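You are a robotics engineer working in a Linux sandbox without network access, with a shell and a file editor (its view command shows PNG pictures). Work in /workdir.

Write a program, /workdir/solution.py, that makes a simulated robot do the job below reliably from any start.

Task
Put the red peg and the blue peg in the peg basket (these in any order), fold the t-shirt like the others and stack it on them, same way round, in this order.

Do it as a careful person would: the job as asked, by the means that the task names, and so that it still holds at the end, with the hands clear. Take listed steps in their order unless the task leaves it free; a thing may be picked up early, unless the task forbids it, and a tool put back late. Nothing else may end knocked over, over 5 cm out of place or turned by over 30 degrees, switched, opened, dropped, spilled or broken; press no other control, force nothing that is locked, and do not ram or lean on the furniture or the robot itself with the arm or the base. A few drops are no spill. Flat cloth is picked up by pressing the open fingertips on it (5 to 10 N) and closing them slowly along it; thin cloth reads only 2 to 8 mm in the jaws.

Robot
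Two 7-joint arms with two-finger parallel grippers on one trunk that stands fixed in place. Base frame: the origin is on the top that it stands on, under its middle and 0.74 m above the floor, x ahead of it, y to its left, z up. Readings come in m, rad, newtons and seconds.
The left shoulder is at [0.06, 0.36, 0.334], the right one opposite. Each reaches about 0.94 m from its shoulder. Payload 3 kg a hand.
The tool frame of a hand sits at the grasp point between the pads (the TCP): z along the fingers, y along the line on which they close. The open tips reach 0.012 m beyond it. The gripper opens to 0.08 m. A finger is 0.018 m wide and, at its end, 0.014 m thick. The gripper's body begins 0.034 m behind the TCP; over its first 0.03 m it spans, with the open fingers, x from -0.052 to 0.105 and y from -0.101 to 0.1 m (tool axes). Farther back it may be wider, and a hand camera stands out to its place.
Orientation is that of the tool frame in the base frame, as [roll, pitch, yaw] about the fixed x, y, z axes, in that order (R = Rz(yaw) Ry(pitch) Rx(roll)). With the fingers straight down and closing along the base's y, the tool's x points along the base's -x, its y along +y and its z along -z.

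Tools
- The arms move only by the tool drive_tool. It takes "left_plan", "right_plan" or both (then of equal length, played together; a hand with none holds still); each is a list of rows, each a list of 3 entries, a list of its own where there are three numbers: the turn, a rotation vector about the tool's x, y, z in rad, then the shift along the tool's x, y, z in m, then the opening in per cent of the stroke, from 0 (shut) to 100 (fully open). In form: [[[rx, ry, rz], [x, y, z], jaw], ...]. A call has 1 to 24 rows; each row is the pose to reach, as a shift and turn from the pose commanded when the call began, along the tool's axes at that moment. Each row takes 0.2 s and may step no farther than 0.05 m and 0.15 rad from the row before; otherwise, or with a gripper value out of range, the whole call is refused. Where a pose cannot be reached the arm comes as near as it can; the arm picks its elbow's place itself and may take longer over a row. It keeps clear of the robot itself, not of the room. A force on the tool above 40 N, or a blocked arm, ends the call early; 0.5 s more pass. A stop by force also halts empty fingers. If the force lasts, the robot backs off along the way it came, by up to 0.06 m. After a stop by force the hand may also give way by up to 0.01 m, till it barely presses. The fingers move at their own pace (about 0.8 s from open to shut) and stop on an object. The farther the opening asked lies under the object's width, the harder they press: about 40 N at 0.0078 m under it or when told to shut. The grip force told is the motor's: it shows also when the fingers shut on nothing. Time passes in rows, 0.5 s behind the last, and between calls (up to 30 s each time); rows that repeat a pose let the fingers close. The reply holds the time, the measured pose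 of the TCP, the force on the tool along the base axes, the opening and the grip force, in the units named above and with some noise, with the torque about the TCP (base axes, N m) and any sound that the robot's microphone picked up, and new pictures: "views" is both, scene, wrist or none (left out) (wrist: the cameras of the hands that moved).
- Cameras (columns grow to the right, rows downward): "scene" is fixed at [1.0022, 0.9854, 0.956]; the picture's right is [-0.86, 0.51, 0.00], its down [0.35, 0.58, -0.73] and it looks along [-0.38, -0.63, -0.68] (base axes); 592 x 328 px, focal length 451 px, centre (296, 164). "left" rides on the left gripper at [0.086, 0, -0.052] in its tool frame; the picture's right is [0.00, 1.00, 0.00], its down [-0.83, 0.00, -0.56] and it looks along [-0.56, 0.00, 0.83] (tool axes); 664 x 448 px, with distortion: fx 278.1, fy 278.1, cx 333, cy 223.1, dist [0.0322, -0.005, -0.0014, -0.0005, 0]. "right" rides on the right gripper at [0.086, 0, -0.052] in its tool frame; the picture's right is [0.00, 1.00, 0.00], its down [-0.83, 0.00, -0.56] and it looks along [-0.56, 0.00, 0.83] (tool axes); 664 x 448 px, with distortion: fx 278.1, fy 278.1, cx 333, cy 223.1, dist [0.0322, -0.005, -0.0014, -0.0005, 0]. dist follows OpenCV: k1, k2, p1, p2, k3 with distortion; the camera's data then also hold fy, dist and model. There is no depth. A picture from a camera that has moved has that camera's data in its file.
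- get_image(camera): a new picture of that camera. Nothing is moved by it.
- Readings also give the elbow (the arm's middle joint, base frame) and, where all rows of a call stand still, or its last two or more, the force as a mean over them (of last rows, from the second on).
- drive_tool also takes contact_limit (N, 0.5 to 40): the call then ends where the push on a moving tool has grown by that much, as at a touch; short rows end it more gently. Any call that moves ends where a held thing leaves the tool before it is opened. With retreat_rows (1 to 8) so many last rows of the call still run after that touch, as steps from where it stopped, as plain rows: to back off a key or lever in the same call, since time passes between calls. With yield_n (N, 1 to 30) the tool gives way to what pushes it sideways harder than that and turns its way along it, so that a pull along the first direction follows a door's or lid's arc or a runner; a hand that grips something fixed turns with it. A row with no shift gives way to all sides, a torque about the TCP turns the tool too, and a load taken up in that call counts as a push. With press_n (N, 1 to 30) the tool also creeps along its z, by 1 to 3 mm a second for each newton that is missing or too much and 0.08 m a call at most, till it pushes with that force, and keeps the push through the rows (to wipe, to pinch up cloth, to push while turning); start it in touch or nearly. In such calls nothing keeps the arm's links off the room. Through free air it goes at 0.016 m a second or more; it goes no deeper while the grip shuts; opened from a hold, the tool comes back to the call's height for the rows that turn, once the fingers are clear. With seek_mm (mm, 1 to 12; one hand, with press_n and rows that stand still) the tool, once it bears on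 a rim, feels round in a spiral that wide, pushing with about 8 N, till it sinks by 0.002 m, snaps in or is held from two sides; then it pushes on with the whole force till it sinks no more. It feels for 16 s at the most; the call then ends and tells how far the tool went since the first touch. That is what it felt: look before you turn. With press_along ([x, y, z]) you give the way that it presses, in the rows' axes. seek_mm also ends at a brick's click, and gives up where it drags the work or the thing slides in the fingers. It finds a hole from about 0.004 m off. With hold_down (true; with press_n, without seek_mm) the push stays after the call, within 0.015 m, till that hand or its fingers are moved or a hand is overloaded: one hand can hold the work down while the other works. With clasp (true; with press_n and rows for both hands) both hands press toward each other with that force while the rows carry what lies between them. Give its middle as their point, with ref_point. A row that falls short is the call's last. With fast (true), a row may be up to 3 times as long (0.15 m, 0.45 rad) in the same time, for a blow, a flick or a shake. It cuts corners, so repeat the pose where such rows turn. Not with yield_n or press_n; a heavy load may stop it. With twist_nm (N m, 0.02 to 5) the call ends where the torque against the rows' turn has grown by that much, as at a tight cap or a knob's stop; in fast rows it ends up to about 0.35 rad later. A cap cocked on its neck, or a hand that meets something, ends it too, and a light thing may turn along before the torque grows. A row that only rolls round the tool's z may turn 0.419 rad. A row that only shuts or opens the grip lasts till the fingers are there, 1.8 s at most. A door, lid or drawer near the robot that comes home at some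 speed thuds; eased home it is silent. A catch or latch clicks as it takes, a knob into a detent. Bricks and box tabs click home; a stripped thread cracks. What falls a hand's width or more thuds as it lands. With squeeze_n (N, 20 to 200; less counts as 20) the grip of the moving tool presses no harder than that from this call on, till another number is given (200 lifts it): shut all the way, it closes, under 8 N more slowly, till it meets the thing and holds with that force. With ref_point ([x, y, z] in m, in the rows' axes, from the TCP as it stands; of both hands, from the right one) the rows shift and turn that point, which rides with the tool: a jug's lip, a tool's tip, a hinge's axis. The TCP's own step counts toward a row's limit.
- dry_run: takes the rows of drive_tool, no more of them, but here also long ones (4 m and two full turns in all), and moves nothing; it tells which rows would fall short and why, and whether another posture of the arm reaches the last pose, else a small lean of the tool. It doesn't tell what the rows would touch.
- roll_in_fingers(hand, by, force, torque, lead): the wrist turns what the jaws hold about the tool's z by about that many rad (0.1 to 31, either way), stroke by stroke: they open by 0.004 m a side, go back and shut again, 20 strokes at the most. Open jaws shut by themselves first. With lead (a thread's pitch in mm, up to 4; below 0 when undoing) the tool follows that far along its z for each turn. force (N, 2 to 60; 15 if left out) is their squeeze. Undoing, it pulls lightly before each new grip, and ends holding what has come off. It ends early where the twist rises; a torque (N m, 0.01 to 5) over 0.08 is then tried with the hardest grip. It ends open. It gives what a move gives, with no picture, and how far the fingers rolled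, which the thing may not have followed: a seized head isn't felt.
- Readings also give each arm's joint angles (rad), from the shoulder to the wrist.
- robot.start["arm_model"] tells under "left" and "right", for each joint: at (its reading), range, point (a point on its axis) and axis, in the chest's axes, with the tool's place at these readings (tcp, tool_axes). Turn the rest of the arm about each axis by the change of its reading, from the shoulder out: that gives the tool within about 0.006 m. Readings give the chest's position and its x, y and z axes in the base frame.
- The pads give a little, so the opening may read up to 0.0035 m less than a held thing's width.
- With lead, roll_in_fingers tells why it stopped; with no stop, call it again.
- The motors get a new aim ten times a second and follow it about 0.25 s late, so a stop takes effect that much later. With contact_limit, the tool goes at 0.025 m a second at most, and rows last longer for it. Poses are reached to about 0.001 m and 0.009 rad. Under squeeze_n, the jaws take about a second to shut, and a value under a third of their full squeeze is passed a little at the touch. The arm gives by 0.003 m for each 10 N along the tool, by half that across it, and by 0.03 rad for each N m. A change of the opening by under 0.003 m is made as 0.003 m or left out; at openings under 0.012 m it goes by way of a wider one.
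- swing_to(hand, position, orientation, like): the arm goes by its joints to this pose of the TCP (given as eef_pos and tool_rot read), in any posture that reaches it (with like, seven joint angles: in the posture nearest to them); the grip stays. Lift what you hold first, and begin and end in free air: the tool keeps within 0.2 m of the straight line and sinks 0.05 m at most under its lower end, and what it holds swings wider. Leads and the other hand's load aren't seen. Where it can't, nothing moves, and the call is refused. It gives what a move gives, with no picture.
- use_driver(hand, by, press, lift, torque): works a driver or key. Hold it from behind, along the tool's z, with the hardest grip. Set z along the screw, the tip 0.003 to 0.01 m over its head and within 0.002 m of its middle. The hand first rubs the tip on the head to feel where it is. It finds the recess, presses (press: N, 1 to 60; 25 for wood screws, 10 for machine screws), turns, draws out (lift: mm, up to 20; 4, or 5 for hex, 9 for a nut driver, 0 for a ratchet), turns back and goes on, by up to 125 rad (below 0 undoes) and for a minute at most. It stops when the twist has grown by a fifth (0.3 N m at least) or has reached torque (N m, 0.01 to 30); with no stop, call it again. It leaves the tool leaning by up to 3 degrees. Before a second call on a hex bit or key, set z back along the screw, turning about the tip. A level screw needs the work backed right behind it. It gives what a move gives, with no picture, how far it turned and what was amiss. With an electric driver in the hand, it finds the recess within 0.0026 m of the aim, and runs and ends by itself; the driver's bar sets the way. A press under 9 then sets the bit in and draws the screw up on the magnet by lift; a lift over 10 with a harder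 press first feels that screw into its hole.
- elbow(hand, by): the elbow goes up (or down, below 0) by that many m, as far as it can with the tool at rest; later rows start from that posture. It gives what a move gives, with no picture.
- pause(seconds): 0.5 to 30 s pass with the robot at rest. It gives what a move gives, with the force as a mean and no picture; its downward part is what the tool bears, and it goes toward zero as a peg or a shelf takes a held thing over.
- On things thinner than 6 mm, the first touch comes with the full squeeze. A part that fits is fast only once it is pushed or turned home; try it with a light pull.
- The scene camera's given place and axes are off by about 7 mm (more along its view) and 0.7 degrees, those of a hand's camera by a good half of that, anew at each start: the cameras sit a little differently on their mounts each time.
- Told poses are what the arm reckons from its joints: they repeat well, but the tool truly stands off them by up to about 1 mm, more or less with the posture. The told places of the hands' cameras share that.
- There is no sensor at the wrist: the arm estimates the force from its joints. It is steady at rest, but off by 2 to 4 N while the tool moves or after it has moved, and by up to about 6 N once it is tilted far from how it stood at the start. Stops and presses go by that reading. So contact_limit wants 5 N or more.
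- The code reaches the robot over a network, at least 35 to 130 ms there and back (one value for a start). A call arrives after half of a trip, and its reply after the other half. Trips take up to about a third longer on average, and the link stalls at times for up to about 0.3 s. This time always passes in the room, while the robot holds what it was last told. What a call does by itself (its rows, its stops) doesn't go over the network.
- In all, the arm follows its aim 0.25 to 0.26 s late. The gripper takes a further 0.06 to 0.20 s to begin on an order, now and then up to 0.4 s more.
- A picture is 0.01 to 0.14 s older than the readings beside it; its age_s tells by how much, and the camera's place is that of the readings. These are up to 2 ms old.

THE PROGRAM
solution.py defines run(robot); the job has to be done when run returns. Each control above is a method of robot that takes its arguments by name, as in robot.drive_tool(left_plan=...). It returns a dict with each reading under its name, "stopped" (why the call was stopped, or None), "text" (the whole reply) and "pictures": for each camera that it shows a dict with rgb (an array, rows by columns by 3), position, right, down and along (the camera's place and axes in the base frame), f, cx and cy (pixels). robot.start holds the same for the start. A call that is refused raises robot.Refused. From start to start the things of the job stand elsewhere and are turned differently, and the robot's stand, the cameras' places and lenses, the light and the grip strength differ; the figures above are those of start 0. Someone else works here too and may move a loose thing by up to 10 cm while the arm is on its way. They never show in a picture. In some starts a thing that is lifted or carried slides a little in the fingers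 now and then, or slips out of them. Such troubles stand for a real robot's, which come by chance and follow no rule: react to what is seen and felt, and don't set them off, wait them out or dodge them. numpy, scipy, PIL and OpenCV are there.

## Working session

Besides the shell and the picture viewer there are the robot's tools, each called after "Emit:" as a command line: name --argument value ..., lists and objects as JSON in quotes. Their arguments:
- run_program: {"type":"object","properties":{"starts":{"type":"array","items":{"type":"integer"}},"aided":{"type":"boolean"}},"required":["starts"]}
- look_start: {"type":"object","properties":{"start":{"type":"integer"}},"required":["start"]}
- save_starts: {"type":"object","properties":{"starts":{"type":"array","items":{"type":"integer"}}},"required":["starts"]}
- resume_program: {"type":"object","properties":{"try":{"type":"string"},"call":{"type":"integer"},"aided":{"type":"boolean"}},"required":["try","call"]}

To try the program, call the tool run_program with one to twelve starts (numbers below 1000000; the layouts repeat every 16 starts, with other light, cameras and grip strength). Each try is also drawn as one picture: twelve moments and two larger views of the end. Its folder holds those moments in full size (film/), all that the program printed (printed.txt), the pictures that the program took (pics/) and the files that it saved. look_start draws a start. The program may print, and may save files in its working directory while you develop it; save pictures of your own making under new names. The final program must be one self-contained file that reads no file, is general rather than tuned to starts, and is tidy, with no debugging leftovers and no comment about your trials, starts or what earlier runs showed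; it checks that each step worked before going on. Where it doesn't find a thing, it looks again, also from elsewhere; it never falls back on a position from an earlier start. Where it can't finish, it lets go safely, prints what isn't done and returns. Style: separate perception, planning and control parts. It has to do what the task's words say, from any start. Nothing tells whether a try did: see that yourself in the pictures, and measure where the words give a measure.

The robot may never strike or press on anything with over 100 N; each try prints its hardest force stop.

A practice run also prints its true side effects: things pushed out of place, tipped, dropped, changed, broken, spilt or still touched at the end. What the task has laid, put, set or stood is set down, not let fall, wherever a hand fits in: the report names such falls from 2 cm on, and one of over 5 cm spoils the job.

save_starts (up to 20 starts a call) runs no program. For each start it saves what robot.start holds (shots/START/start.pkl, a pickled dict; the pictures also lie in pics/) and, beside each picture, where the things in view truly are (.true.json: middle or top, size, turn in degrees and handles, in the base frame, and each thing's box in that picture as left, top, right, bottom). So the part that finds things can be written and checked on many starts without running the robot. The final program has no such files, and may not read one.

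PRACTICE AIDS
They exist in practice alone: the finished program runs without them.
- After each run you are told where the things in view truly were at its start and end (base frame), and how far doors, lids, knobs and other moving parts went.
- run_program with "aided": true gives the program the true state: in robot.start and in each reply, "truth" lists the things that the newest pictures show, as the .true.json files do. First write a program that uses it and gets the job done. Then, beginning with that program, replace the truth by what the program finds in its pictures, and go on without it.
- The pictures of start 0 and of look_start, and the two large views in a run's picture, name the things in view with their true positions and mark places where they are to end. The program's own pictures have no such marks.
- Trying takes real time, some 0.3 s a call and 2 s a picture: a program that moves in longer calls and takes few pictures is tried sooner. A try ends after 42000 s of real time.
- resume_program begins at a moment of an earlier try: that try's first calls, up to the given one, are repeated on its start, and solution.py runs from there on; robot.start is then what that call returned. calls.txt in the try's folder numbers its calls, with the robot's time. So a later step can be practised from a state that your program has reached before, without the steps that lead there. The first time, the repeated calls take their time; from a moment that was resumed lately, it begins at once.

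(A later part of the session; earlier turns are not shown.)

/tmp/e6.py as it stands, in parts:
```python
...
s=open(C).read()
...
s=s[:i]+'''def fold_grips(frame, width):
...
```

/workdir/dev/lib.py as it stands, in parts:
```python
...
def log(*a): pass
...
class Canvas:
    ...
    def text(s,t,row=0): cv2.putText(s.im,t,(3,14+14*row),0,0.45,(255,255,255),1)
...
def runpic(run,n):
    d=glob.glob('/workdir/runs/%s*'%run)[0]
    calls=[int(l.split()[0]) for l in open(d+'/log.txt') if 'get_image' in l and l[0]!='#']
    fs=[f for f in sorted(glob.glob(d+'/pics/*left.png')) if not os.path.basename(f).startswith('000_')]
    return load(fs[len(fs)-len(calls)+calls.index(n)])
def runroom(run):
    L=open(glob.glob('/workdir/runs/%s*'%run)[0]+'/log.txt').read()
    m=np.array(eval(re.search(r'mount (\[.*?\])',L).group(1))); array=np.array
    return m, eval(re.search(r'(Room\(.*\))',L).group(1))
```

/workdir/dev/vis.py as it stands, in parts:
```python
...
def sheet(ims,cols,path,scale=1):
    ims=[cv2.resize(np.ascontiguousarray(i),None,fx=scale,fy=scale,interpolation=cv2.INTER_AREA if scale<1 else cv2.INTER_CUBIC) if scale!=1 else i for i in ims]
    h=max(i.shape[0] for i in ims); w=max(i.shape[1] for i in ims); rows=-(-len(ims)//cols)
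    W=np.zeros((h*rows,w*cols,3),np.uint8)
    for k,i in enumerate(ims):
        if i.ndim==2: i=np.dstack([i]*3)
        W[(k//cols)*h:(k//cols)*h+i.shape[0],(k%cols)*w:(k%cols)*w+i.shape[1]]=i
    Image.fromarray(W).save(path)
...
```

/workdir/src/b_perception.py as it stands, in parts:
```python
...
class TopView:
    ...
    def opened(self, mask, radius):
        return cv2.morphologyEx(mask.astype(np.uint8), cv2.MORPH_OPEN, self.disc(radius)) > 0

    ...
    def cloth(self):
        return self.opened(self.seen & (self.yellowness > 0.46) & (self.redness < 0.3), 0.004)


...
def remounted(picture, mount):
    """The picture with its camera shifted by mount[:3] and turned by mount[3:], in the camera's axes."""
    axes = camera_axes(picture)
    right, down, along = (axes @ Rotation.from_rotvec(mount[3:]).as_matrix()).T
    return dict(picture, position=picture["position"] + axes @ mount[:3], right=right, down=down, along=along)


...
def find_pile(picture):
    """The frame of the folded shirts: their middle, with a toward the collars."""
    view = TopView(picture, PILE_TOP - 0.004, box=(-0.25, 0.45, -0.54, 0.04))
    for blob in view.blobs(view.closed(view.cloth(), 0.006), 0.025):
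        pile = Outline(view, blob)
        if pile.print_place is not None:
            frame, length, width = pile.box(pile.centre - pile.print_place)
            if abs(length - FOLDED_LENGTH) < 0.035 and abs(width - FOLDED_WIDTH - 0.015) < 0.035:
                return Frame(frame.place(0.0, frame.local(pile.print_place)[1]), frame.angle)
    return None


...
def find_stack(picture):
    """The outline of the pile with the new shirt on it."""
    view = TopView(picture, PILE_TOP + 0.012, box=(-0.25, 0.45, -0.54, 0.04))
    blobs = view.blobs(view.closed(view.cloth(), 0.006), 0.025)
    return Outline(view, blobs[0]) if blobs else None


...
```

View /workdir/view/a.png

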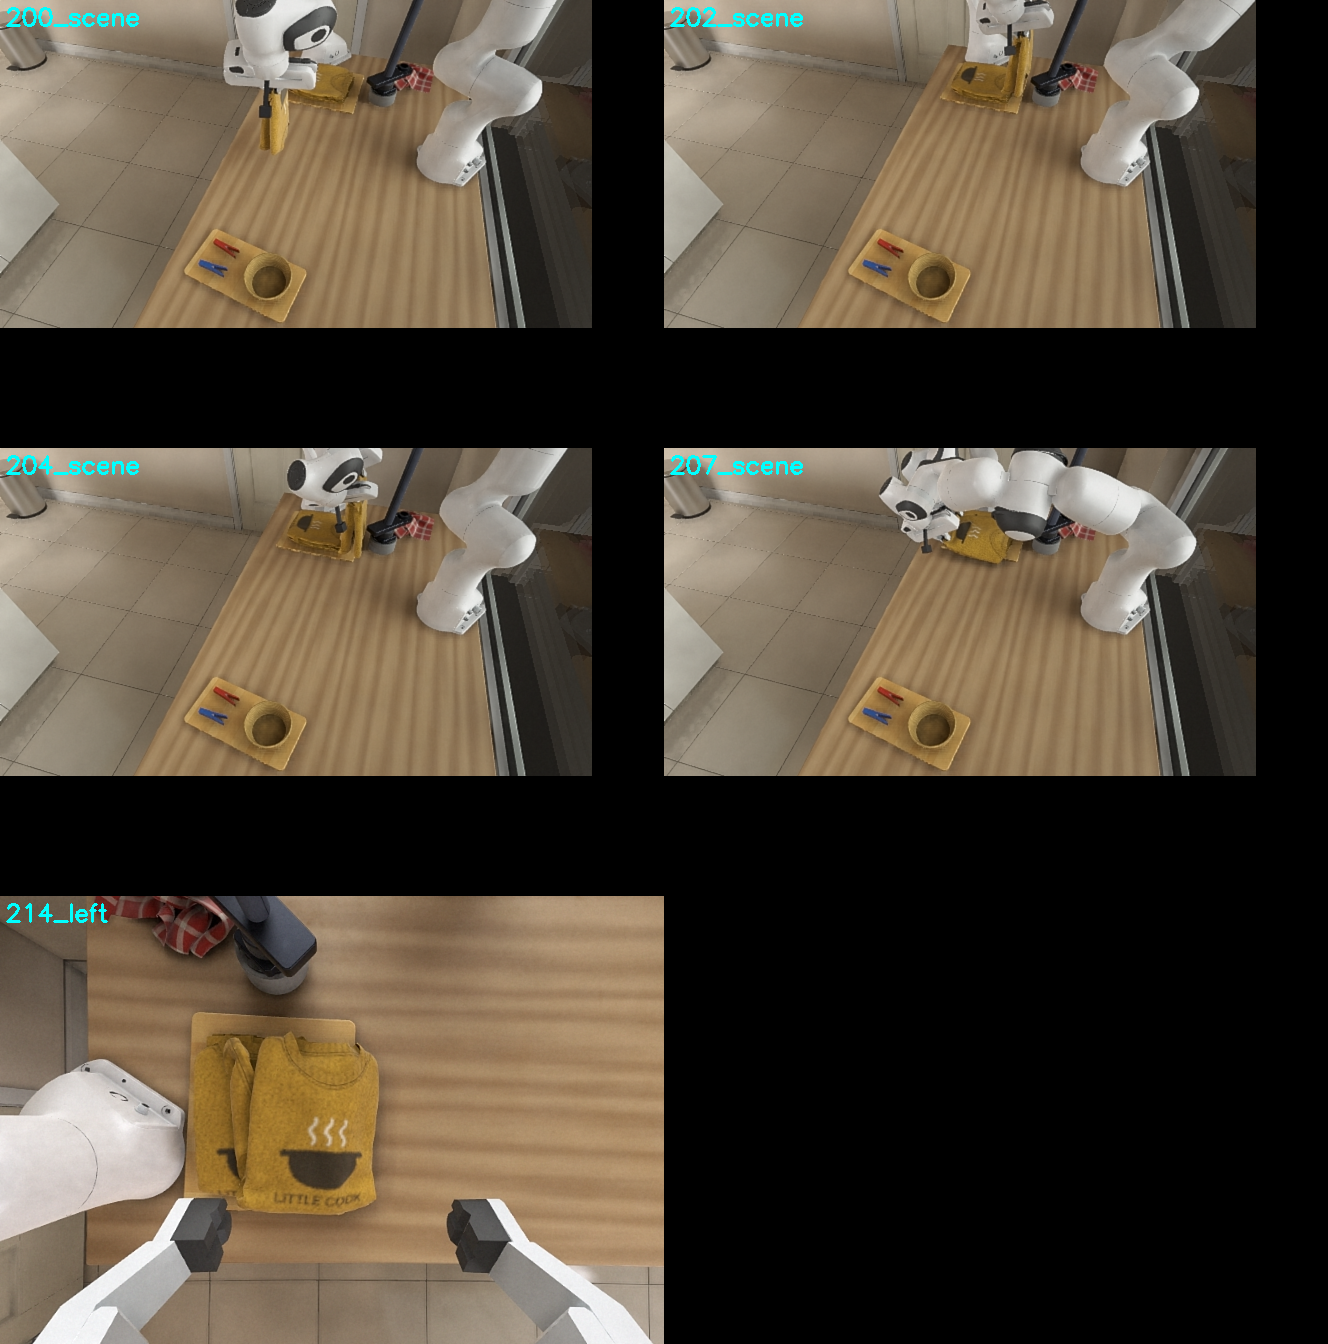

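```bash
cd /workdir && cat dev/sf.py; cat > /tmp/a.py <<'EOF'
exec(open('/workdir/dev/lib.py').read())
m,room=runroom('047_start90')
for run,n in (('052_start90',35),('051_start90',31),('051_start90',11)):
    p=remounted(runpic(run,n),m); s=find_stack(p); v=s.view
    c=s.mask&v.cloth(); h=v.opened(s.mask&~v.cloth(),0.008)
    print(s.area,s.print_place,np.median(v.green[c]),np.percentile(v.green[h],[10,50,90]),np.percentile(v.yellowness[h],[10,50,90]),h.sum()*4e-6)
EOF
python3 /tmp/a.py; python3 dev/sf.py 047_start90 045_start78 045_start80 043_start58 047_start82 047_start87
```

```text
exec(open('/workdir/dev/lib.py').read())
out=[]
for r in sys.argv[1:]:
  m,room=runroom(r); L=open(glob.glob('/workdir/runs/%s*'%r)[0]+'/log.txt').read()
  ns=sorted({int(n) for n in re.findall(r'# (\d+) edges',L)}); flats={int(n) for n in re.findall(r'# (\d+) flat',L)}
  for n in ns:
    p=remounted(runpic(r,n),m); sh=find_shirt(p,room.pile,room.basket)
    if n in flats:
        hem=find_hem(sh)
        while len(out)%4: out.append(np.zeros_like(out[0]))
    o=hem.place(0.33,0); c=Canvas(p,box=(o[0]-0.26,o[0]+0.26,o[1]-0.16,o[1]+0.16),res=0.0013,z=0.004)
    for b in (-0.09,0.09): c.line([hem.place(0.0,b),hem.place(0.48,b)])
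    for a,b in re.findall(r'# %d side \S+ \w+ cuff \[\s*(\S+)\s+(\S+?)\s*\]'%n,L): c.dot(hem.place(float(a),float(b)))
    c.text(f'{r[:3]+r[9:]}@{n}'); out.append(c.im)
sheet(out,4,'/workdir/view/a.png')
0.042456 None 4.7835793 [3.74969397 3.93510652 4.49399204] [0.02438707 0.20485115 0.40028653] 0.00022799999999999999
0.043216 [-0.00247176 -0.30762569] 4.734604 [3.83061209 3.98414922 4.85016508] [-0.03922954  0.00756669  0.43426013] 0.005627999999999999
0.038872 [-0.00611111 -0.30554831] 4.8166857 [3.97647142 4.10739684 4.98676233] [-0.04017816  0.02155757  0.46218529] 0.00556Traceback (most recent call last):
  File "/workdir/dev/sf.py", line 7, in <module>
    p=remounted(runpic(r,n),m); sh=find_shirt(p,room.pile,room.basket)
                ~~~~~~^^^^^
  File "<string>", line 25, in runpic
ValueError: 0 is not in list
```

View /workdir/view/a.png

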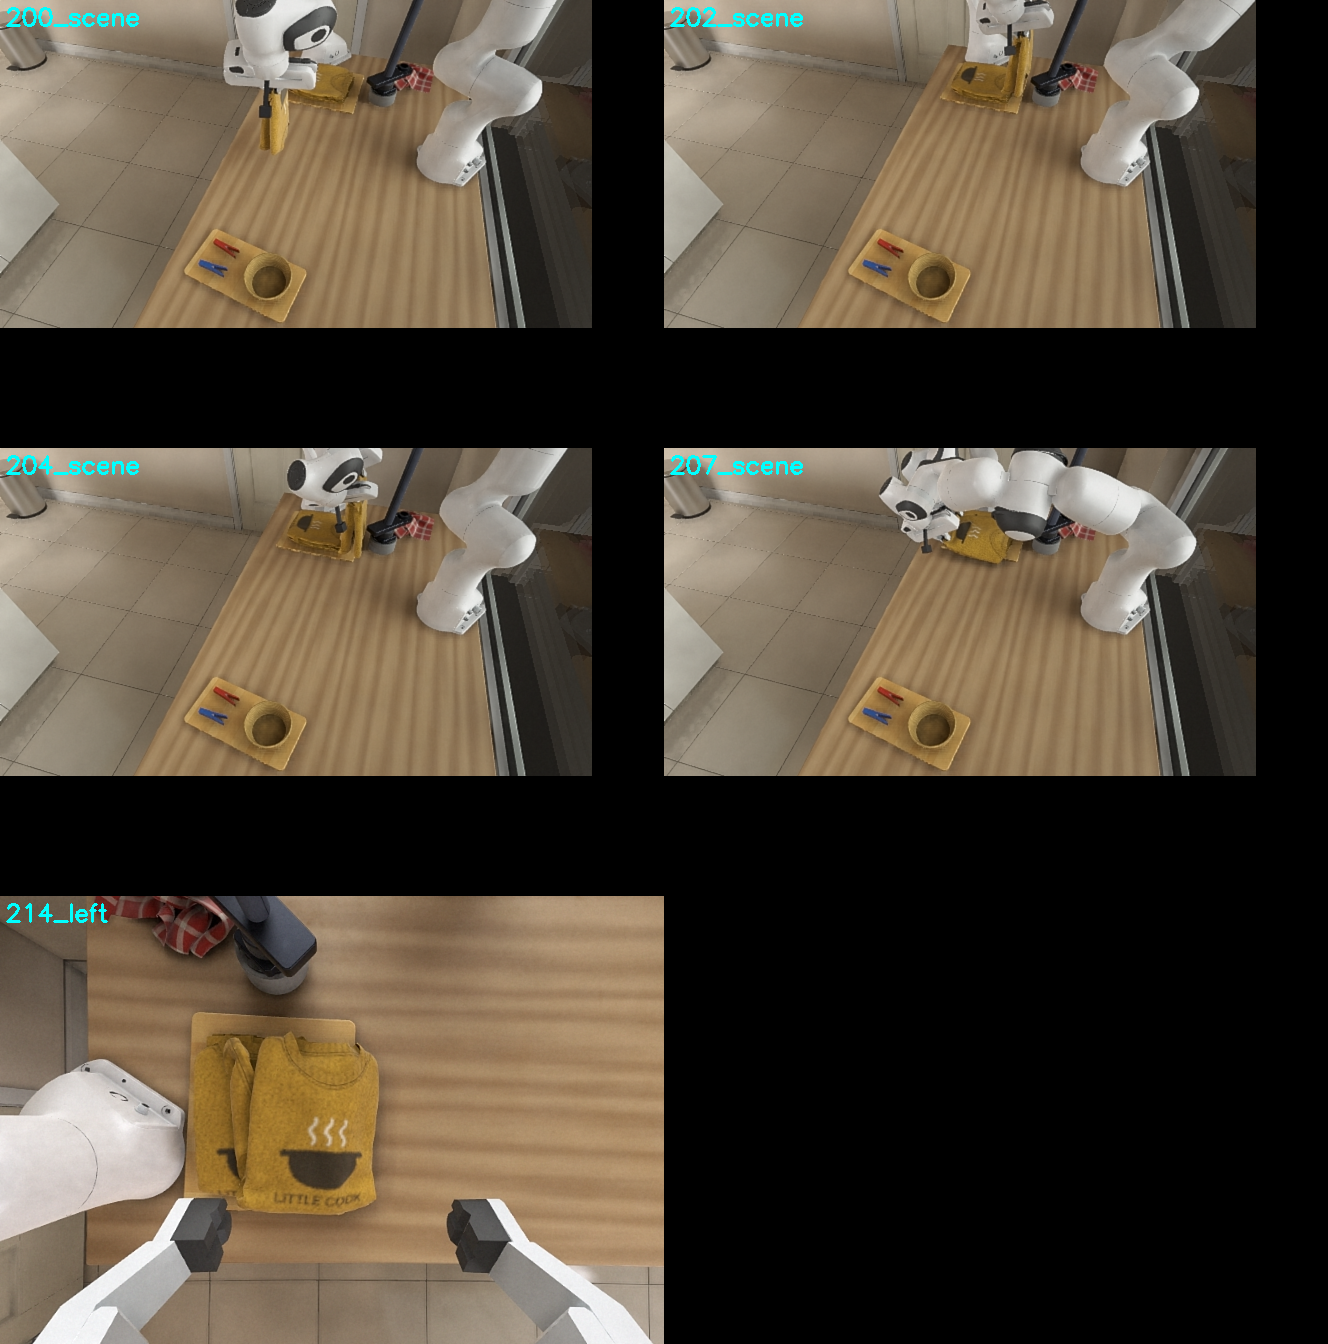

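```bash
cd /workdir && sed -i 's/view.closed(view.cloth(), 0.006)/view.closed(view.cloth(), 0.014)/' src/b_perception.py && python3 /tmp/a.py | cut -c1-50; cat > dev/sf.py <<'EOF'
exec(open('/workdir/dev/lib.py').read())
out=[]
for r in sys.argv[1:]:
  m,room=runroom(r); L=open(glob.glob('/workdir/runs/%s*'%r)[0]+'/log.txt').read()
  ns=sorted({int(n) for n in re.findall(r'# (\d+) (?:edges|bundle)',L)}-{0}); flats={int(n) for n in re.findall(r'# (\d+) flat',L)}
  for n in ns:
    if n in flats and not os.environ.get('FLAT'): continue
    c=Canvas(remounted(runpic(r,n),m),box=(0.22,0.68,-0.48,0.05),res=0.0016,z=0.004)
    c.text(f'{r[:3]+r[9:]}@{n}'); out.append(c.im)
sheet(out,5,'/workdir/view/a.png')
EOF
python3 dev/sf.py 047_start90 045_start78 045_start80 043_start58 042_start58
```

```text
0.050116 [ 0.07260557 -0.31006032] 4.783736 [3.974
0.043892 [-0.00247176 -0.30762569] 4.734604 [3.830
0.038939999999999995 [-0.00611111 -0.30554831] 4.8Traceback (most recent call last):
  File "/workdir/dev/sf.py", line 8, in <module>
    c=Canvas(remounted(runpic(r,n),m),box=(0.22,0.68,-0.48,0.05),res=0.0016,z=0.004)
                       ~~~~~~^^^^^
  File "<string>", line 25, in runpic
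IndexError: list index out of range
```

View /workdir/view/a.png

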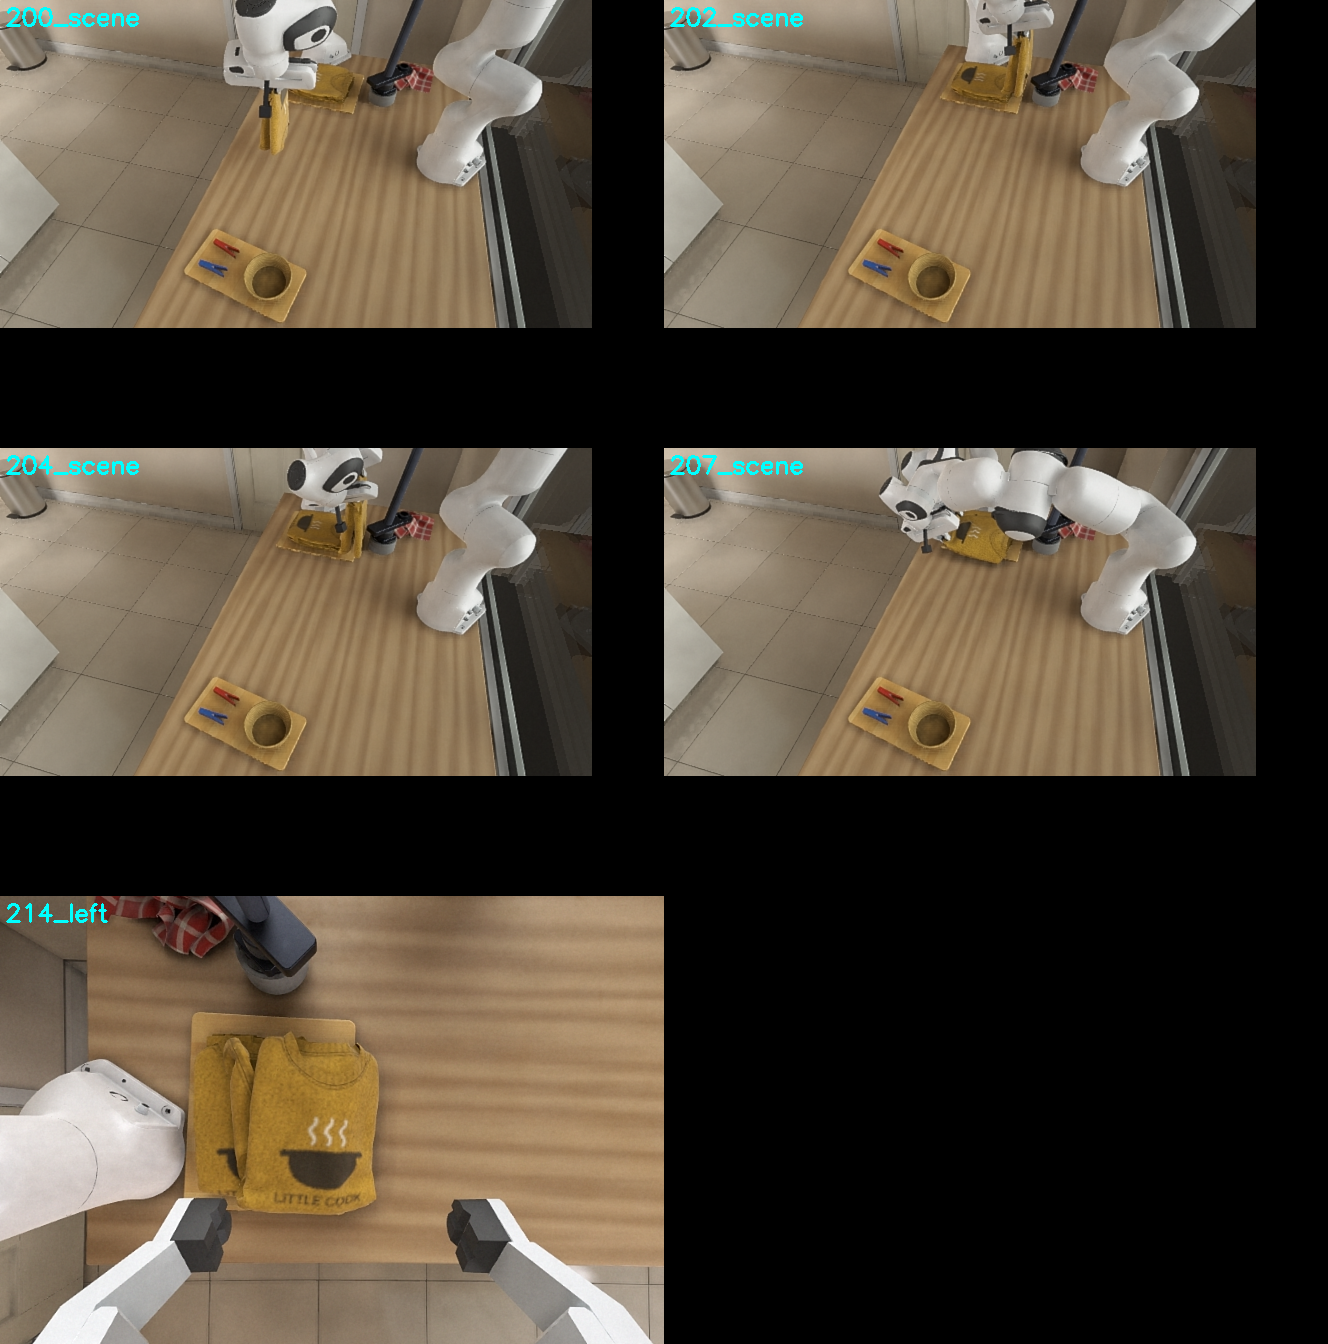

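```bash
cd /workdir && wc -l src/*.py && cat src/a_geometry.py && cat src/c_planning.py
```

```text
   93 src/a_geometry.py
  340 src/b_perception.py
  401 src/c_planning.py
  183 src/d_control.py
  434 src/e_job.py
 1451 total
"""Put two pegs in their basket, fold a t-shirt and stack it on the folded ones.

Everything is reckoned in the table frame: u runs along the table's front edge from the pile to
the peg tray, v from that edge toward the robot, z up from the table top.
"""
import contextlib
import itertools
from dataclasses import dataclass, field, replace

import cv2
import numpy as np
from scipy import ndimage, optimize, signal, stats
from scipy.spatial.transform import Rotation

# ======================================================================================
# Geometry and sizes (m, rad)
# ======================================================================================

BASE_TO_TABLE = Rotation.from_euler("z", -np.pi / 4).as_matrix()
HANDS = ("left", "right")
SHOULDER = {"left": BASE_TO_TABLE @ [0.06, 0.36, 0.334], "right": BASE_TO_TABLE @ [0.06, -0.36, 0.334]}
FRONT_EDGE = -0.46
OPEN = 0.08

HEM_WIDTH, SHIRT_LENGTH = 0.345, 0.465
FOLDED_WIDTH, FOLDED_LENGTH = 0.19, 0.228
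PILE_TOP = 0.051
BOARD_WIDTH, BOARD_LENGTH = 0.25, 0.3
PRINT_FROM_COLLAR = 0.18
BASKET_RADIUS, BASKET_RIM, BASKET_FLOOR = 0.057, 0.056, 0.015
PEG_MIDDLE = 0.019


def vec(*values):
    return np.array(values, float)


def at(place, z):
    return vec(place[0], place[1], z)


def norm(vector):
    return float(np.linalg.norm(vector))


def unit(vector):
    return np.asarray(vector, float) / (norm(vector) + 1e-12)


def heading(vector):
    return float(np.arctan2(vector[1], vector[0]))


def direction(angle):
    return vec(np.cos(angle), np.sin(angle))


def perp(vector):
    return vec(-vector[1], vector[0])


def wrap(angle):
    return (angle + np.pi) % (2 * np.pi) - np.pi


@dataclass
class Frame:
    """Level axes of a garment: a runs toward the collar, b to the right of that."""
    origin: np.ndarray
    angle: float

    @property
    def along(self):
        return direction(self.angle)

    @property
    def across(self):
        return -perp(self.along)

    def place(self, a, b):
        return self.origin + np.multiply.outer(a, self.along) + np.multiply.outer(b, self.across)

    def local(self, places):
        return (places - self.origin) @ self.along, (places - self.origin) @ self.across

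    def encloses(self, places, length, width):
        a, b = self.local(places)
        return (np.abs(a) < length / 2) & (np.abs(b) < width / 2)

    def corners(self, length, width):
        return self.place(vec(-1, -1, 1, 1) * length / 2, vec(-1, 1, 1, -1) * width / 2)


# ======================================================================================
# Planning
# ======================================================================================

TWIST_MIDDLE = {"left": -np.pi / 4, "right": np.pi / 4}
TWIST_RANGE = 2.6
HAND_BODY = np.array([(x, y, -0.036) for x in (-0.035, 0.0, 0.035) for y in np.linspace(-0.101, 0.101, 9)]
                     + [(x, y, -0.034) for x in (-0.052, 0.07, 0.105) for y in (-0.03, 0.03)])
FINGER_BACK = np.array([(x, y, z) for x in (-0.01, 0.01) for y, z in ((0.014, 0.012), (0.03, -0.008), (0.048, -0.024))])


@dataclass
class Pose:
    """A hand: its TCP, the way its camera looks (yaw), the way its fingers lean, and its opening."""
    point: np.ndarray
    yaw: float
    lean: np.ndarray = field(default_factory=lambda: np.zeros(2))
    jaw: float = OPEN

    @property
    def place(self):
        return self.point[:2]

    @property
    def wrist(self):
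        return self.point - 0.21 * self.axes()[:, 2]

    def axes(self):
        c, s = direction(self.yaw)
        tilt = Rotation.from_rotvec([self.lean[1], -self.lean[0], 0]).as_matrix()
        return tilt @ np.array([[-c, -s, 0], [-s, c, 0], [0, 0, -1.0]])

    def toward(self, goal, part):
        return Pose(self.point + (goal.point - self.point) * part, self.yaw + (goal.yaw - self.yaw) * part,
                    self.lean + (goal.lean - self.lean) * part, goal.jaw)

    def gap_to(self, other):
        return norm(other.point - self.point) + 0.1 * abs(other.yaw - self.yaw)

    def but(self, **changes):
        return replace(self, **changes)

    def at_height(self, z):
        return self.but(point=at(self.point, z))

    def above(self, z):
        return self.at_height(max(z, self.point[2]))

    def shifted(self, way, dz=0.0):
        return self.but(point=self.point + at(way, dz))


def hand_underside(jaw):
    """Points of the hand that may meet something first, in the tool's axes."""
    finger = FINGER_BACK + [0, jaw / 2, 0]
    return np.vstack([HAND_BODY, finger, finger * [1, -1, 1]])


def within_workspace(hand, place):
    """Whether the arm works at this place with its elbow up and clear of the mast at the origin."""
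    shoulder = SHOULDER[hand][:2]
    way, radius = unit(place - shoulder), norm(place - shoulder)
    nearest = shoulder + np.clip(-shoulder @ way, 0, radius) * way
    return radius > 0.31 and norm(nearest) > 0.125


def azimuth(hand, place):
    return heading(place[:2] - SHOULDER[hand][:2])


def easy_yaw(hand, place):
    """The yaw that puts the wrist's last joint in the middle of its range."""
    return azimuth(hand, place) + TWIST_MIDDLE[hand]


def unwrapped(hand, place, yaw):
    return easy_yaw(hand, place) + wrap(yaw - easy_yaw(hand, place))


def stretch(hand, pose):
    """The distance from shoulder to wrist that a pose asks for."""
    fingers = pose.axes()[:, 2]
    offset = pose.wrist - SHOULDER[hand]
    depth = offset @ fingers
    return float(np.hypot(norm(offset - depth * fingers) - 0.088, depth))


def wrist_straight(hand, pose):
    """Whether a pose at the table's height comes near the singular posture of the wrist."""
    return norm(pose.place - SHOULDER[hand][:2]) - 0.39 < pose.lean @ direction(azimuth(hand, pose.place))


def leaned(pose, way, leans, suits):
    """The pose with the first of these further leans that suits, or else with the last."""
    poses = [pose.but(lean=pose.lean + lean * way) for lean in leans]
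    return next(filter(suits, poses), poses[-1])


def within_reach(hand, pose, limit=0.7):
    """The pose, leaning outward no more than the arm's length asks."""
    return leaned(pose, direction(azimuth(hand, pose.place)), np.arange(0, 1.3, 0.02), lambda p: stretch(hand, p) <= limit)


def reaching(hand, point, yaw):
    """A shut hand in the air, as near to upright and to this yaw as the arm allows."""
    middle = easy_yaw(hand, point)
    pose = within_reach(hand, Pose(point, float(np.clip(yaw, middle - TWIST_RANGE, middle + TWIST_RANGE)), jaw=0.0), 0.68)
    return leaned(pose, -direction(azimuth(hand, point)), LEANS, lambda p: norm((p.wrist - SHOULDER[hand])[:2]) > 0.405)


def roomy(hand, pose):
    """The pose, moved to a distance from the shoulder at which the arm rises without twisting."""
    radius = norm(pose.place - SHOULDER[hand][:2])
    return pose.shifted((np.clip(radius, 0.53, 0.75) - radius) * direction(azimuth(hand, pose.place)))


def mast_gap(pose):
    body = np.vstack([HAND_BODY, HAND_BODY - [0, 0, 0.06]])
    return min(np.linalg.norm((pose.point + body @ pose.axes().T)[:, :2], axis=1).min(), norm(pose.wrist[:2]) - 0.08)


def viewpoint(place, height, yaw=-np.pi / 2):
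    """The pose in which the hand's camera looks straight down on a place."""
    pose = Pose(np.zeros(3), yaw, -0.597 * direction(yaw))
    return pose.but(point=at(place, height) - pose.axes() @ [0.086, 0, -0.052])


SURVEY = viewpoint(vec(0.46, -0.27), 0.55)
RIGHT_REST = Pose(vec(0.03, -0.66, 0.3), -np.pi / 4)
HOMES = {"left": (SURVEY, [0.5, 0.4, 0.0, 1.1, 0.0, 2.2, 0.0]),
         "right": (RIGHT_REST, [0.0, -0.3, 0.0, 2.5, 0.0, 1.0, 0.0])}
PILE_VIEWS = [viewpoint(vec(0.14, -0.25), 0.45), viewpoint(vec(0.2, -0.3), 0.55), viewpoint(vec(0.08, -0.3), 0.4)]
TRAY_VIEWS = [viewpoint(vec(0.76, -0.26), 0.33), viewpoint(vec(0.7, -0.3), 0.48), viewpoint(vec(0.7, -0.05), 0.45)]
TURNED_VIEWS = [viewpoint(vec(0.66, -0.2), 0.52, 0.6), viewpoint(vec(0.76, -0.22), 0.26, 0.7)]
SHIRT_VIEWS = [viewpoint(vec(0.5, -0.12), 0.6), viewpoint(vec(0.3, -0.3), 0.58)]
LONG_LAY = [vec(0.38, -0.34, 0.58), vec(0.7, 0.035, 0.06), vec(0.73, 0.07, 0.035)]
SHORT_LAY = [vec(0.4, -0.31, 0.46), vec(0.6, -0.085, 0.07), vec(0.63, -0.05, 0.035)]
HEM_LINE = -0.445
FOLD_LINE = {"cuff": 0.086, "corner": 0.079}
SWING_WAY, SWING_HEIGHT = 0.12, 0.53
RISE = 0.7
PICKUP = Frame(vec(0.495, -0.35), 0.1 - np.pi / 2)
FOLD_END = -0.112
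LEANS = np.arange(0, 0.66, 0.05)


@dataclass
class Room:
    """What stands on the table and is to be kept clear of."""
    pile: Frame
    basket: np.ndarray

    @property
    def middle(self):
        """The u at which the shirt is spread, between the pile and the basket."""
        pile_end = self.pile.corners(FOLDED_LENGTH, FOLDED_WIDTH)[:, 0].max()
        return float(np.clip(pile_end + 0.243, 0.45, 0.47))

    def clearance(self, pose):
        """How far the hand stays above the pile, the basket and the robot's own feet."""
        points = pose.point + hand_underside(pose.jaw) @ pose.axes().T
        places = points[:, :2]
        tops = np.where(self.pile.encloses(places, FOLDED_LENGTH + 0.036, FOLDED_WIDTH + 0.04), PILE_TOP, -1.0)
        tops[np.linalg.norm(places - self.basket, axis=1) < BASKET_RADIUS + 0.012] = BASKET_RIM
        tops[np.linalg.norm(places, axis=1) < 0.075] = 1.0
        tops[np.linalg.norm(places - SHOULDER["left"][:2], axis=1) < 0.13] = 1.0
        return float((points[:, 2] - tops).min())

    def on_board(self, pose):
        tips = pose.place + np.outer([-1, 1], perp(direction(pose.yaw))) * (pose.jaw / 2 + 0.014)
        return self.pile.encloses(tips, BOARD_LENGTH + 0.02, BOARD_WIDTH + 0.02).any()

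    def pinch_pose(self, hand, place, closing, jaw, yaw_near=None, freedom=np.pi / 2):
        """A pose with both fingertips on the table, closing as nearly along `closing` as reach and room allow.

        Near the shoulder the fingers lean inward, because a straight wrist is a singular one.
        """
        if not within_workspace(hand, place):
            return None
        easy = easy_yaw(hand, place)
        yaw_near = easy if yaw_near is None else yaw_near
        radius, outward = norm(place - SHOULDER[hand][:2]), azimuth(hand, place)
        options = []
        for turn, side in itertools.product(np.linspace(-freedom, freedom, 9), (-np.pi / 2, np.pi / 2)):
            yaw = unwrapped(hand, place, heading(closing) + side + turn)
            if abs(yaw - easy) < (TWIST_RANGE if radius > 0.4 else 1.7):
                cost = 2 * abs(turn) + 0.3 * abs(yaw - yaw_near) + 1.5 * self.on_board(Pose(at(place, 0), yaw, jaw=jaw))
                ease = np.clip(1.7 * (0.475 - radius), 0, 0.25) * np.cos(yaw - outward)
                for tilt, roll in itertools.product(np.linspace(-0.6, 0.6, 25), (0.0, -0.06, 0.06, -0.12, 0.12)):
                    pose = Pose(at(place, 0.0125 * np.cos(tilt) + 0.007 * abs(np.sin(tilt)) + 0.01 * abs(roll)), yaw,
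                                tilt * direction(yaw) + roll * perp(direction(yaw)), jaw)
                    options.append((cost + 2 * abs(tilt + ease) + 4 * abs(roll) + 2 * wrist_straight(hand, pose), pose))
        poses = (pose for _, pose in sorted(options, key=lambda option: option[0]))
        return next((pose for pose in poses if stretch(hand, pose) < 0.705 and self.clearance(pose) > 0.003), None)

    def peg_grip(self, peg):
        """The left hand across a peg, leaning outward only as far as its reach asks."""
        def option(turn):
            yaw = unwrapped("left", peg.place, peg.axis + turn)
            return leaned(Pose(at(peg.place, 0.025), yaw, -0.1 * direction(yaw), 0.04), direction(azimuth("left", peg.place)),
                          np.arange(0, 0.5, 0.02), lambda pose: stretch("left", pose) < 0.695)

        def cost(pose):
            twist = abs(pose.yaw - easy_yaw("left", peg.place))
            camera_low = max(pose.lean @ direction(pose.yaw), 0)
            return twist + 20 * (twist > TWIST_RANGE) + 10 * camera_low + 5 * (self.clearance(pose) < 0)

        return min(map(option, (0, np.pi)), key=cost)

    def tip_grip(self, hand, shirt, tip, bite, turn=0.0):
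        """A pinch at a corner of the outline, for a hand that is to turn by `turn` afterwards."""
        inward = shirt.inward(tip)
        place = np.maximum(tip + bite * inward, vec(-1, FRONT_EDGE + 0.012))
        return self.pinch_pose(hand, place, perp(inward), 0.055, easy_yaw(hand, place) - turn / 2)

    def tip_grips(self, shirt, tips, bite):
        return share_out(tips, lambda hand, tip, turn: self.tip_grip(hand, shirt, tip, bite, turn))

    def corner_grip(self, hand, place, closing, turn):
        return self.pinch_pose(hand, place, closing, 0.045, azimuth(hand, place) + 0.3 - turn / 2, 0.8)

    def hem_grips(self, shirt, hem):
        sides = shirt.sides(hem, 0.015, 0.04) + vec(0.014, -0.014)
        corners = [hem.place(shirt.extent(hem, b - 0.008, b + 0.008)[0] + 0.008, b) for b in sides]
        return share_out(corners, lambda hand, place, turn: self.corner_grip(hand, place, hem.along, turn))


def share_out(places, grip_at):
    """Grips of the two hands at two places, shared so that the arms get there; None if they cannot."""
    for left, right in sorted(itertools.permutations(places), key=lambda pair: (pair[1] - pair[0]) @ vec(1, 0.6)):
        angle = heading(left - right)
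        if -1.05 < angle < 2.0:
            grips = {"left": grip_at("left", left, -angle), "right": grip_at("right", right, -angle)}
            if all(grips.values()):
                return grips
    return None


def line_of(grips):
    """Middle, heading (from the right hand to the left) and length of the line between two grips."""
    across = grips["left"].place - grips["right"].place
    return grips["right"].place + across / 2, heading(across), norm(across)


def carry_line(grips, stations):
    """Paths on which two hands keep their distance through stations of (u, v, z, heading)."""
    middle, start, span = line_of(grips)
    stations = np.array([(*middle, 0.06, start), *stations], float)
    steps = [stations[0]]
    for here, there in zip(stations, stations[1:]):
        count = int(abs(there[3] - here[3]) / 0.4) + 1
        steps += [here + (there - here) * (k + 1) / count for k in range(count)]
    return {hand: [reaching(hand, at(step[:2] + sign * span / 2 * direction(step[3]), step[2]),
                            grips[hand].yaw + step[3] - start) for step in steps]
            for hand, sign in zip(HANDS, (1, -1))}


def hem_lay(room, grips):
    """Paths on which the shirt is lifted by its hem and laid down toward the front edge.

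    It is swung a little toward the robot first and lands on its way back, so that its top trails.
    """
    (u0, v0), angle, _ = line_of(grips)
    u, v, z = room.middle, max(-0.12 - max(0.16 * angle, -0.06 * angle), -0.38), SWING_HEIGHT
    lift = [((u + u0) / 2, min(v, (v + v0) / 2), 0.28, angle), (u, v, 0.49, 0.5 * angle), (u, min(0.8 * v, -0.12), z, 0)]
    rest = [(u, -SWING_WAY, z, 0)] * 7
    lay = [(u, 0, z, 0), (u, -0.01, z - 0.09, 0), (u, -0.35, 0.09, 0), (u, HEM_LINE + 0.022, 0.025, 0)]
    paths = carry_line(grips, lift + rest + lay)
    return [{hand: path[part] for hand, path in paths.items()} for part in (slice(-len(lay)), slice(-len(lay), None))]


def side_grip(room, shirt, hem, side, hand, part):
    """A pinch at the cuff or at the hem's corner: across the side edge if there is room, else along it."""
    out, edge = side * hem.across, side_point(shirt, hem, side, part)
    grips = (room.pinch_pose(hand, edge - depth * out, closing, 0.028, freedom=0.5)
             for depth, closing in ((0.004, out), (0.01, hem.along), (0.025, hem.along), (0.04, hem.along)))
    grip = next((grip for grip in grips if grip and norm(grip.lean) < 0.3 and not wrist_straight(hand, grip)), None)
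    log('side', side, hand, part, np.round(hem.local(edge), 3), grip and (round(grip.yaw, 2), grip.lean.round(2)))  #DEV
    return grip


def side_travel(grip, hem, side, part):
    """How far a pinched side edge is laid over, so that the fold comes to lie at the pile's width."""
    out = side * hem.across
    a, b = hem.local(grip.place)
    bite = grip.jaw / 2 * abs(perp(direction(grip.yaw)) @ out) + 0.009 * abs(direction(grip.yaw) @ out)
    if part == "cuff":
        return hem.place(a - 0.011 + 0.007 * side, side * (2 * FOLD_LINE["cuff"] + bite + 0.015) - b) - grip.place
    return hem.place(0.024, side * (2 * FOLD_LINE["corner"] + bite + 0.015 - (HEM_WIDTH / 2 - 0.004))) - grip.place


def half_fold(strip, hem):
    """Grips at both corners of the strip's hem, and how far they are laid over to end under the collar."""
    middle = strip.sides(hem, 0.03, 0.07).mean()
    right, left = (hem.place(strip.extent(hem, b - 0.008, b + 0.008)[0] + 0.005, b) for b in middle + vec(-0.052, 0.052))
    grips = pinch_pair(right, left, hem.along, 0.08, (0.35, 0.35))
    sideways = (strip.sides(hem, 0.33, 0.41).mean() - middle) / 2
    goal = strip.extent(hem, -0.06, 0.06)[0] + SHIRT_LENGTH - 0.007
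    return grips, {hand: (goal - hem.local(grip.place)[0]) * hem.along + sideways * hem.across for hand, grip in grips.items()}


def seam_grips(room, shirt, hem):
    """Grips on the near side seam, at the hem's corner and under the arm."""
    armpit = hem.place(0.245, shirt.sides(hem, 0.2, 0.23)[0] + 0.008)
    return {"left": room.pinch_pose("left", armpit, hem.along, 0.04, -np.pi, 0.3),
            "right": side_grip(room, shirt, hem, -1, "right", "corner")}


def page_turn(room, grips):
    """Paths on which the near side seam is lifted and laid down on the far side, like a book's page."""
    (_, v), angle, _ = line_of(grips)
    return carry_line(grips, [(room.middle + du, v + dv, z, angle) for du, dv, z in (
        (-0.09, 0, 0.16), (-0.03, -0.02, 0.46), (-0.15, 0, 0.46), (-0.16, 0, 0.36), (0.11, 0, 0.08), (0.15, 0, 0.035))])


def fold_arc(grip, travel, rise, end_height, count):
    """The path on which a pinched edge is laid over by `travel`."""
    angles = np.linspace(0, np.pi, count + 1)[1:]
    heights = grip.point[2] + (end_height - grip.point[2]) * angles / np.pi + rise * norm(travel) / 2 * np.sin(angles)
    return [grip.but(point=at(grip.place + travel * (1 - np.cos(angle)) / 2, z), jaw=0.0)
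            for angle, z in zip(angles, heights)]


def pair_at(middle, angle, span, z, splay=(0.0, 0.0), lean=(0.0, 0.0), jaw=0.0):
    """Both hands, their cameras outward, at the ends of a line that heads from the right one to the left."""
    way = direction(angle)
    return {"left": Pose(at(middle + span / 2 * way, z), angle - np.pi, vec(*lean) - splay[0] * way, jaw),
            "right": Pose(at(middle - span / 2 * way, z), angle, vec(*lean) + splay[1] * way, jaw)}


def paths_through(pairs):
    return {hand: [pair[hand] for pair in pairs] for hand in HANDS}


def pinch_pair(right, left, inward, roll, splay):
    """Grips at the edge of a thick layer, rolled so that the outer fingers reach the table."""
    pair = pair_at((left + right) / 2, heading(left - right), norm(left - right), 0.0115 + 0.027 * roll, splay, roll * inward, 0.04)
    return {hand: pair[hand].shifted((0, 0), 0.006 * abs(tilt)) for hand, tilt in zip(HANDS, splay)}


def fold_grips(frame, width):
    """Grips at both ends of the bundle's fold; the hands lean as they will have to over the pile."""
    reach = np.clip(width / 2 - 0.016, 0.077, 0.08)
    return pinch_pair(*frame.place(0.005, vec(reach, -reach)), frame.along, 0.13, (0.32, -0.42))


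def over_pile(pile, a, b, z, span, back):
    """Both hands abreast over the pile; they lean back toward the collars, and aside to give the right arm room."""
    pair = pair_at(pile.place(a, b), pile.angle - np.pi / 2, span, z, (5 * max(0.165 - span, 0), 0), back * pile.along)
    right = leaned(pair["right"], -pile.across, np.arange(0.14, 0.79, 0.02), lambda pose: stretch("right", pose) > 0.228)
    return {"left": pair["left"].but(lean=pair["left"].lean + right.lean - pair["right"].lean), "right": right}


def wrists_apart(pile, pair):
    """The left hand leans away from its shoulder and from the right hand, lest its elbow swing round."""
    left, right = pair["left"], pair["right"]
    left = left.but(lean=0.5 * left.lean @ pile.across * pile.across)
    left = leaned(left, pile.along, LEANS, lambda pose: stretch("left", pose) > 0.4)
    left = left.shifted(0.04 * (right.lean - left.lean) @ pile.along * pile.along)
    return dict(pair, left=leaned(left, -pile.across, LEANS, lambda pose: norm(pose.wrist - right.wrist) > 0.22))


def laying_path(pile, span):
    """Let the hanging bundle down just behind the pile and draw it on; the right arm clears mast and shoulder.

    A pile very near the right shoulder gets the bundle off centre, because a grip that twists opens its hem.
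    """
    def path(rear, back, aside):
        stations = [(rear, aside, 0.33), *np.linspace((rear, aside, 0.27), (FOLD_END, aside, 0.073), 6)]
        return [over_pile(pile, *station, span, back) for station in stations]

    def cost(choice):
        rights = [pair["right"] for pair in path(*choice)]
        cramped = 4 * max(0.055 - min(map(mast_gap, rights)), 0) + max(lean_aside(pile, rights) - 0.47, 0)
        return 20 * cramped - 15 * choice[0] + abs(choice[1] - 0.45) + lean_aside(pile, rights) + 20 * choice[2]

    best = min(itertools.product((0.135, 0.12), (0.15, 0.3, 0.45, 0.6), np.arange(0, 0.08, 0.015)), key=cost)
    log('lay', np.round(best, 3), round(min(stretch("right", pair["right"]) for pair in path(*best)), 3), [round(float(lean_aside(pile, [pair["right"]])), 2) for pair in path(*best)])  #DEV
    pairs = [over_pile(pile, 0.08, best[2] + 0.07, 0.34, span, 0.3 * best[1])] + path(*best)
    return [wrists_apart(pile, pair) for pair in pairs[:-2]] + pairs[-2:]


def lean_aside(pile, poses):
    return max(-pose.lean @ pile.across for pose in poses)


def spin(frame, length):
    """Where the left hand presses on the bundle with both fingertips, and the pose in which it has turned it for the pickup."""
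    middle, turn = frame.place(length / 2, 0.0), wrap(PICKUP.angle - frame.angle)
    yaws = [unwrapped("left", middle, frame.angle + half + turn / 2) for half in (0, np.pi)]
    yaw = min(yaws, key=lambda yaw: abs(yaw - easy_yaw("left", middle)))
    return Pose(at(middle, 0.015), yaw - turn / 2), Pose(at(PICKUP.origin, 0.015), yaw + turn / 2)


def way_to_pile(pile, grips, along):
    """The legs of the way on which two hands lift the bundle by its fold and lay it on the pile."""
    middle, angle, span = line_of(grips)
    lift = [pair_at(place, angle, span, z, (0.4, -0.1)) for place, z in (
        (middle + 0.03 * along, 0.07), (middle + 0.1 * along, 0.2), (vec(0.39, -0.29), 0.33))]
    lay = laying_path(pile, span)
    return [lift[:1], lift[1:], lay[:2], lay[2:3], lay[3:]]
```

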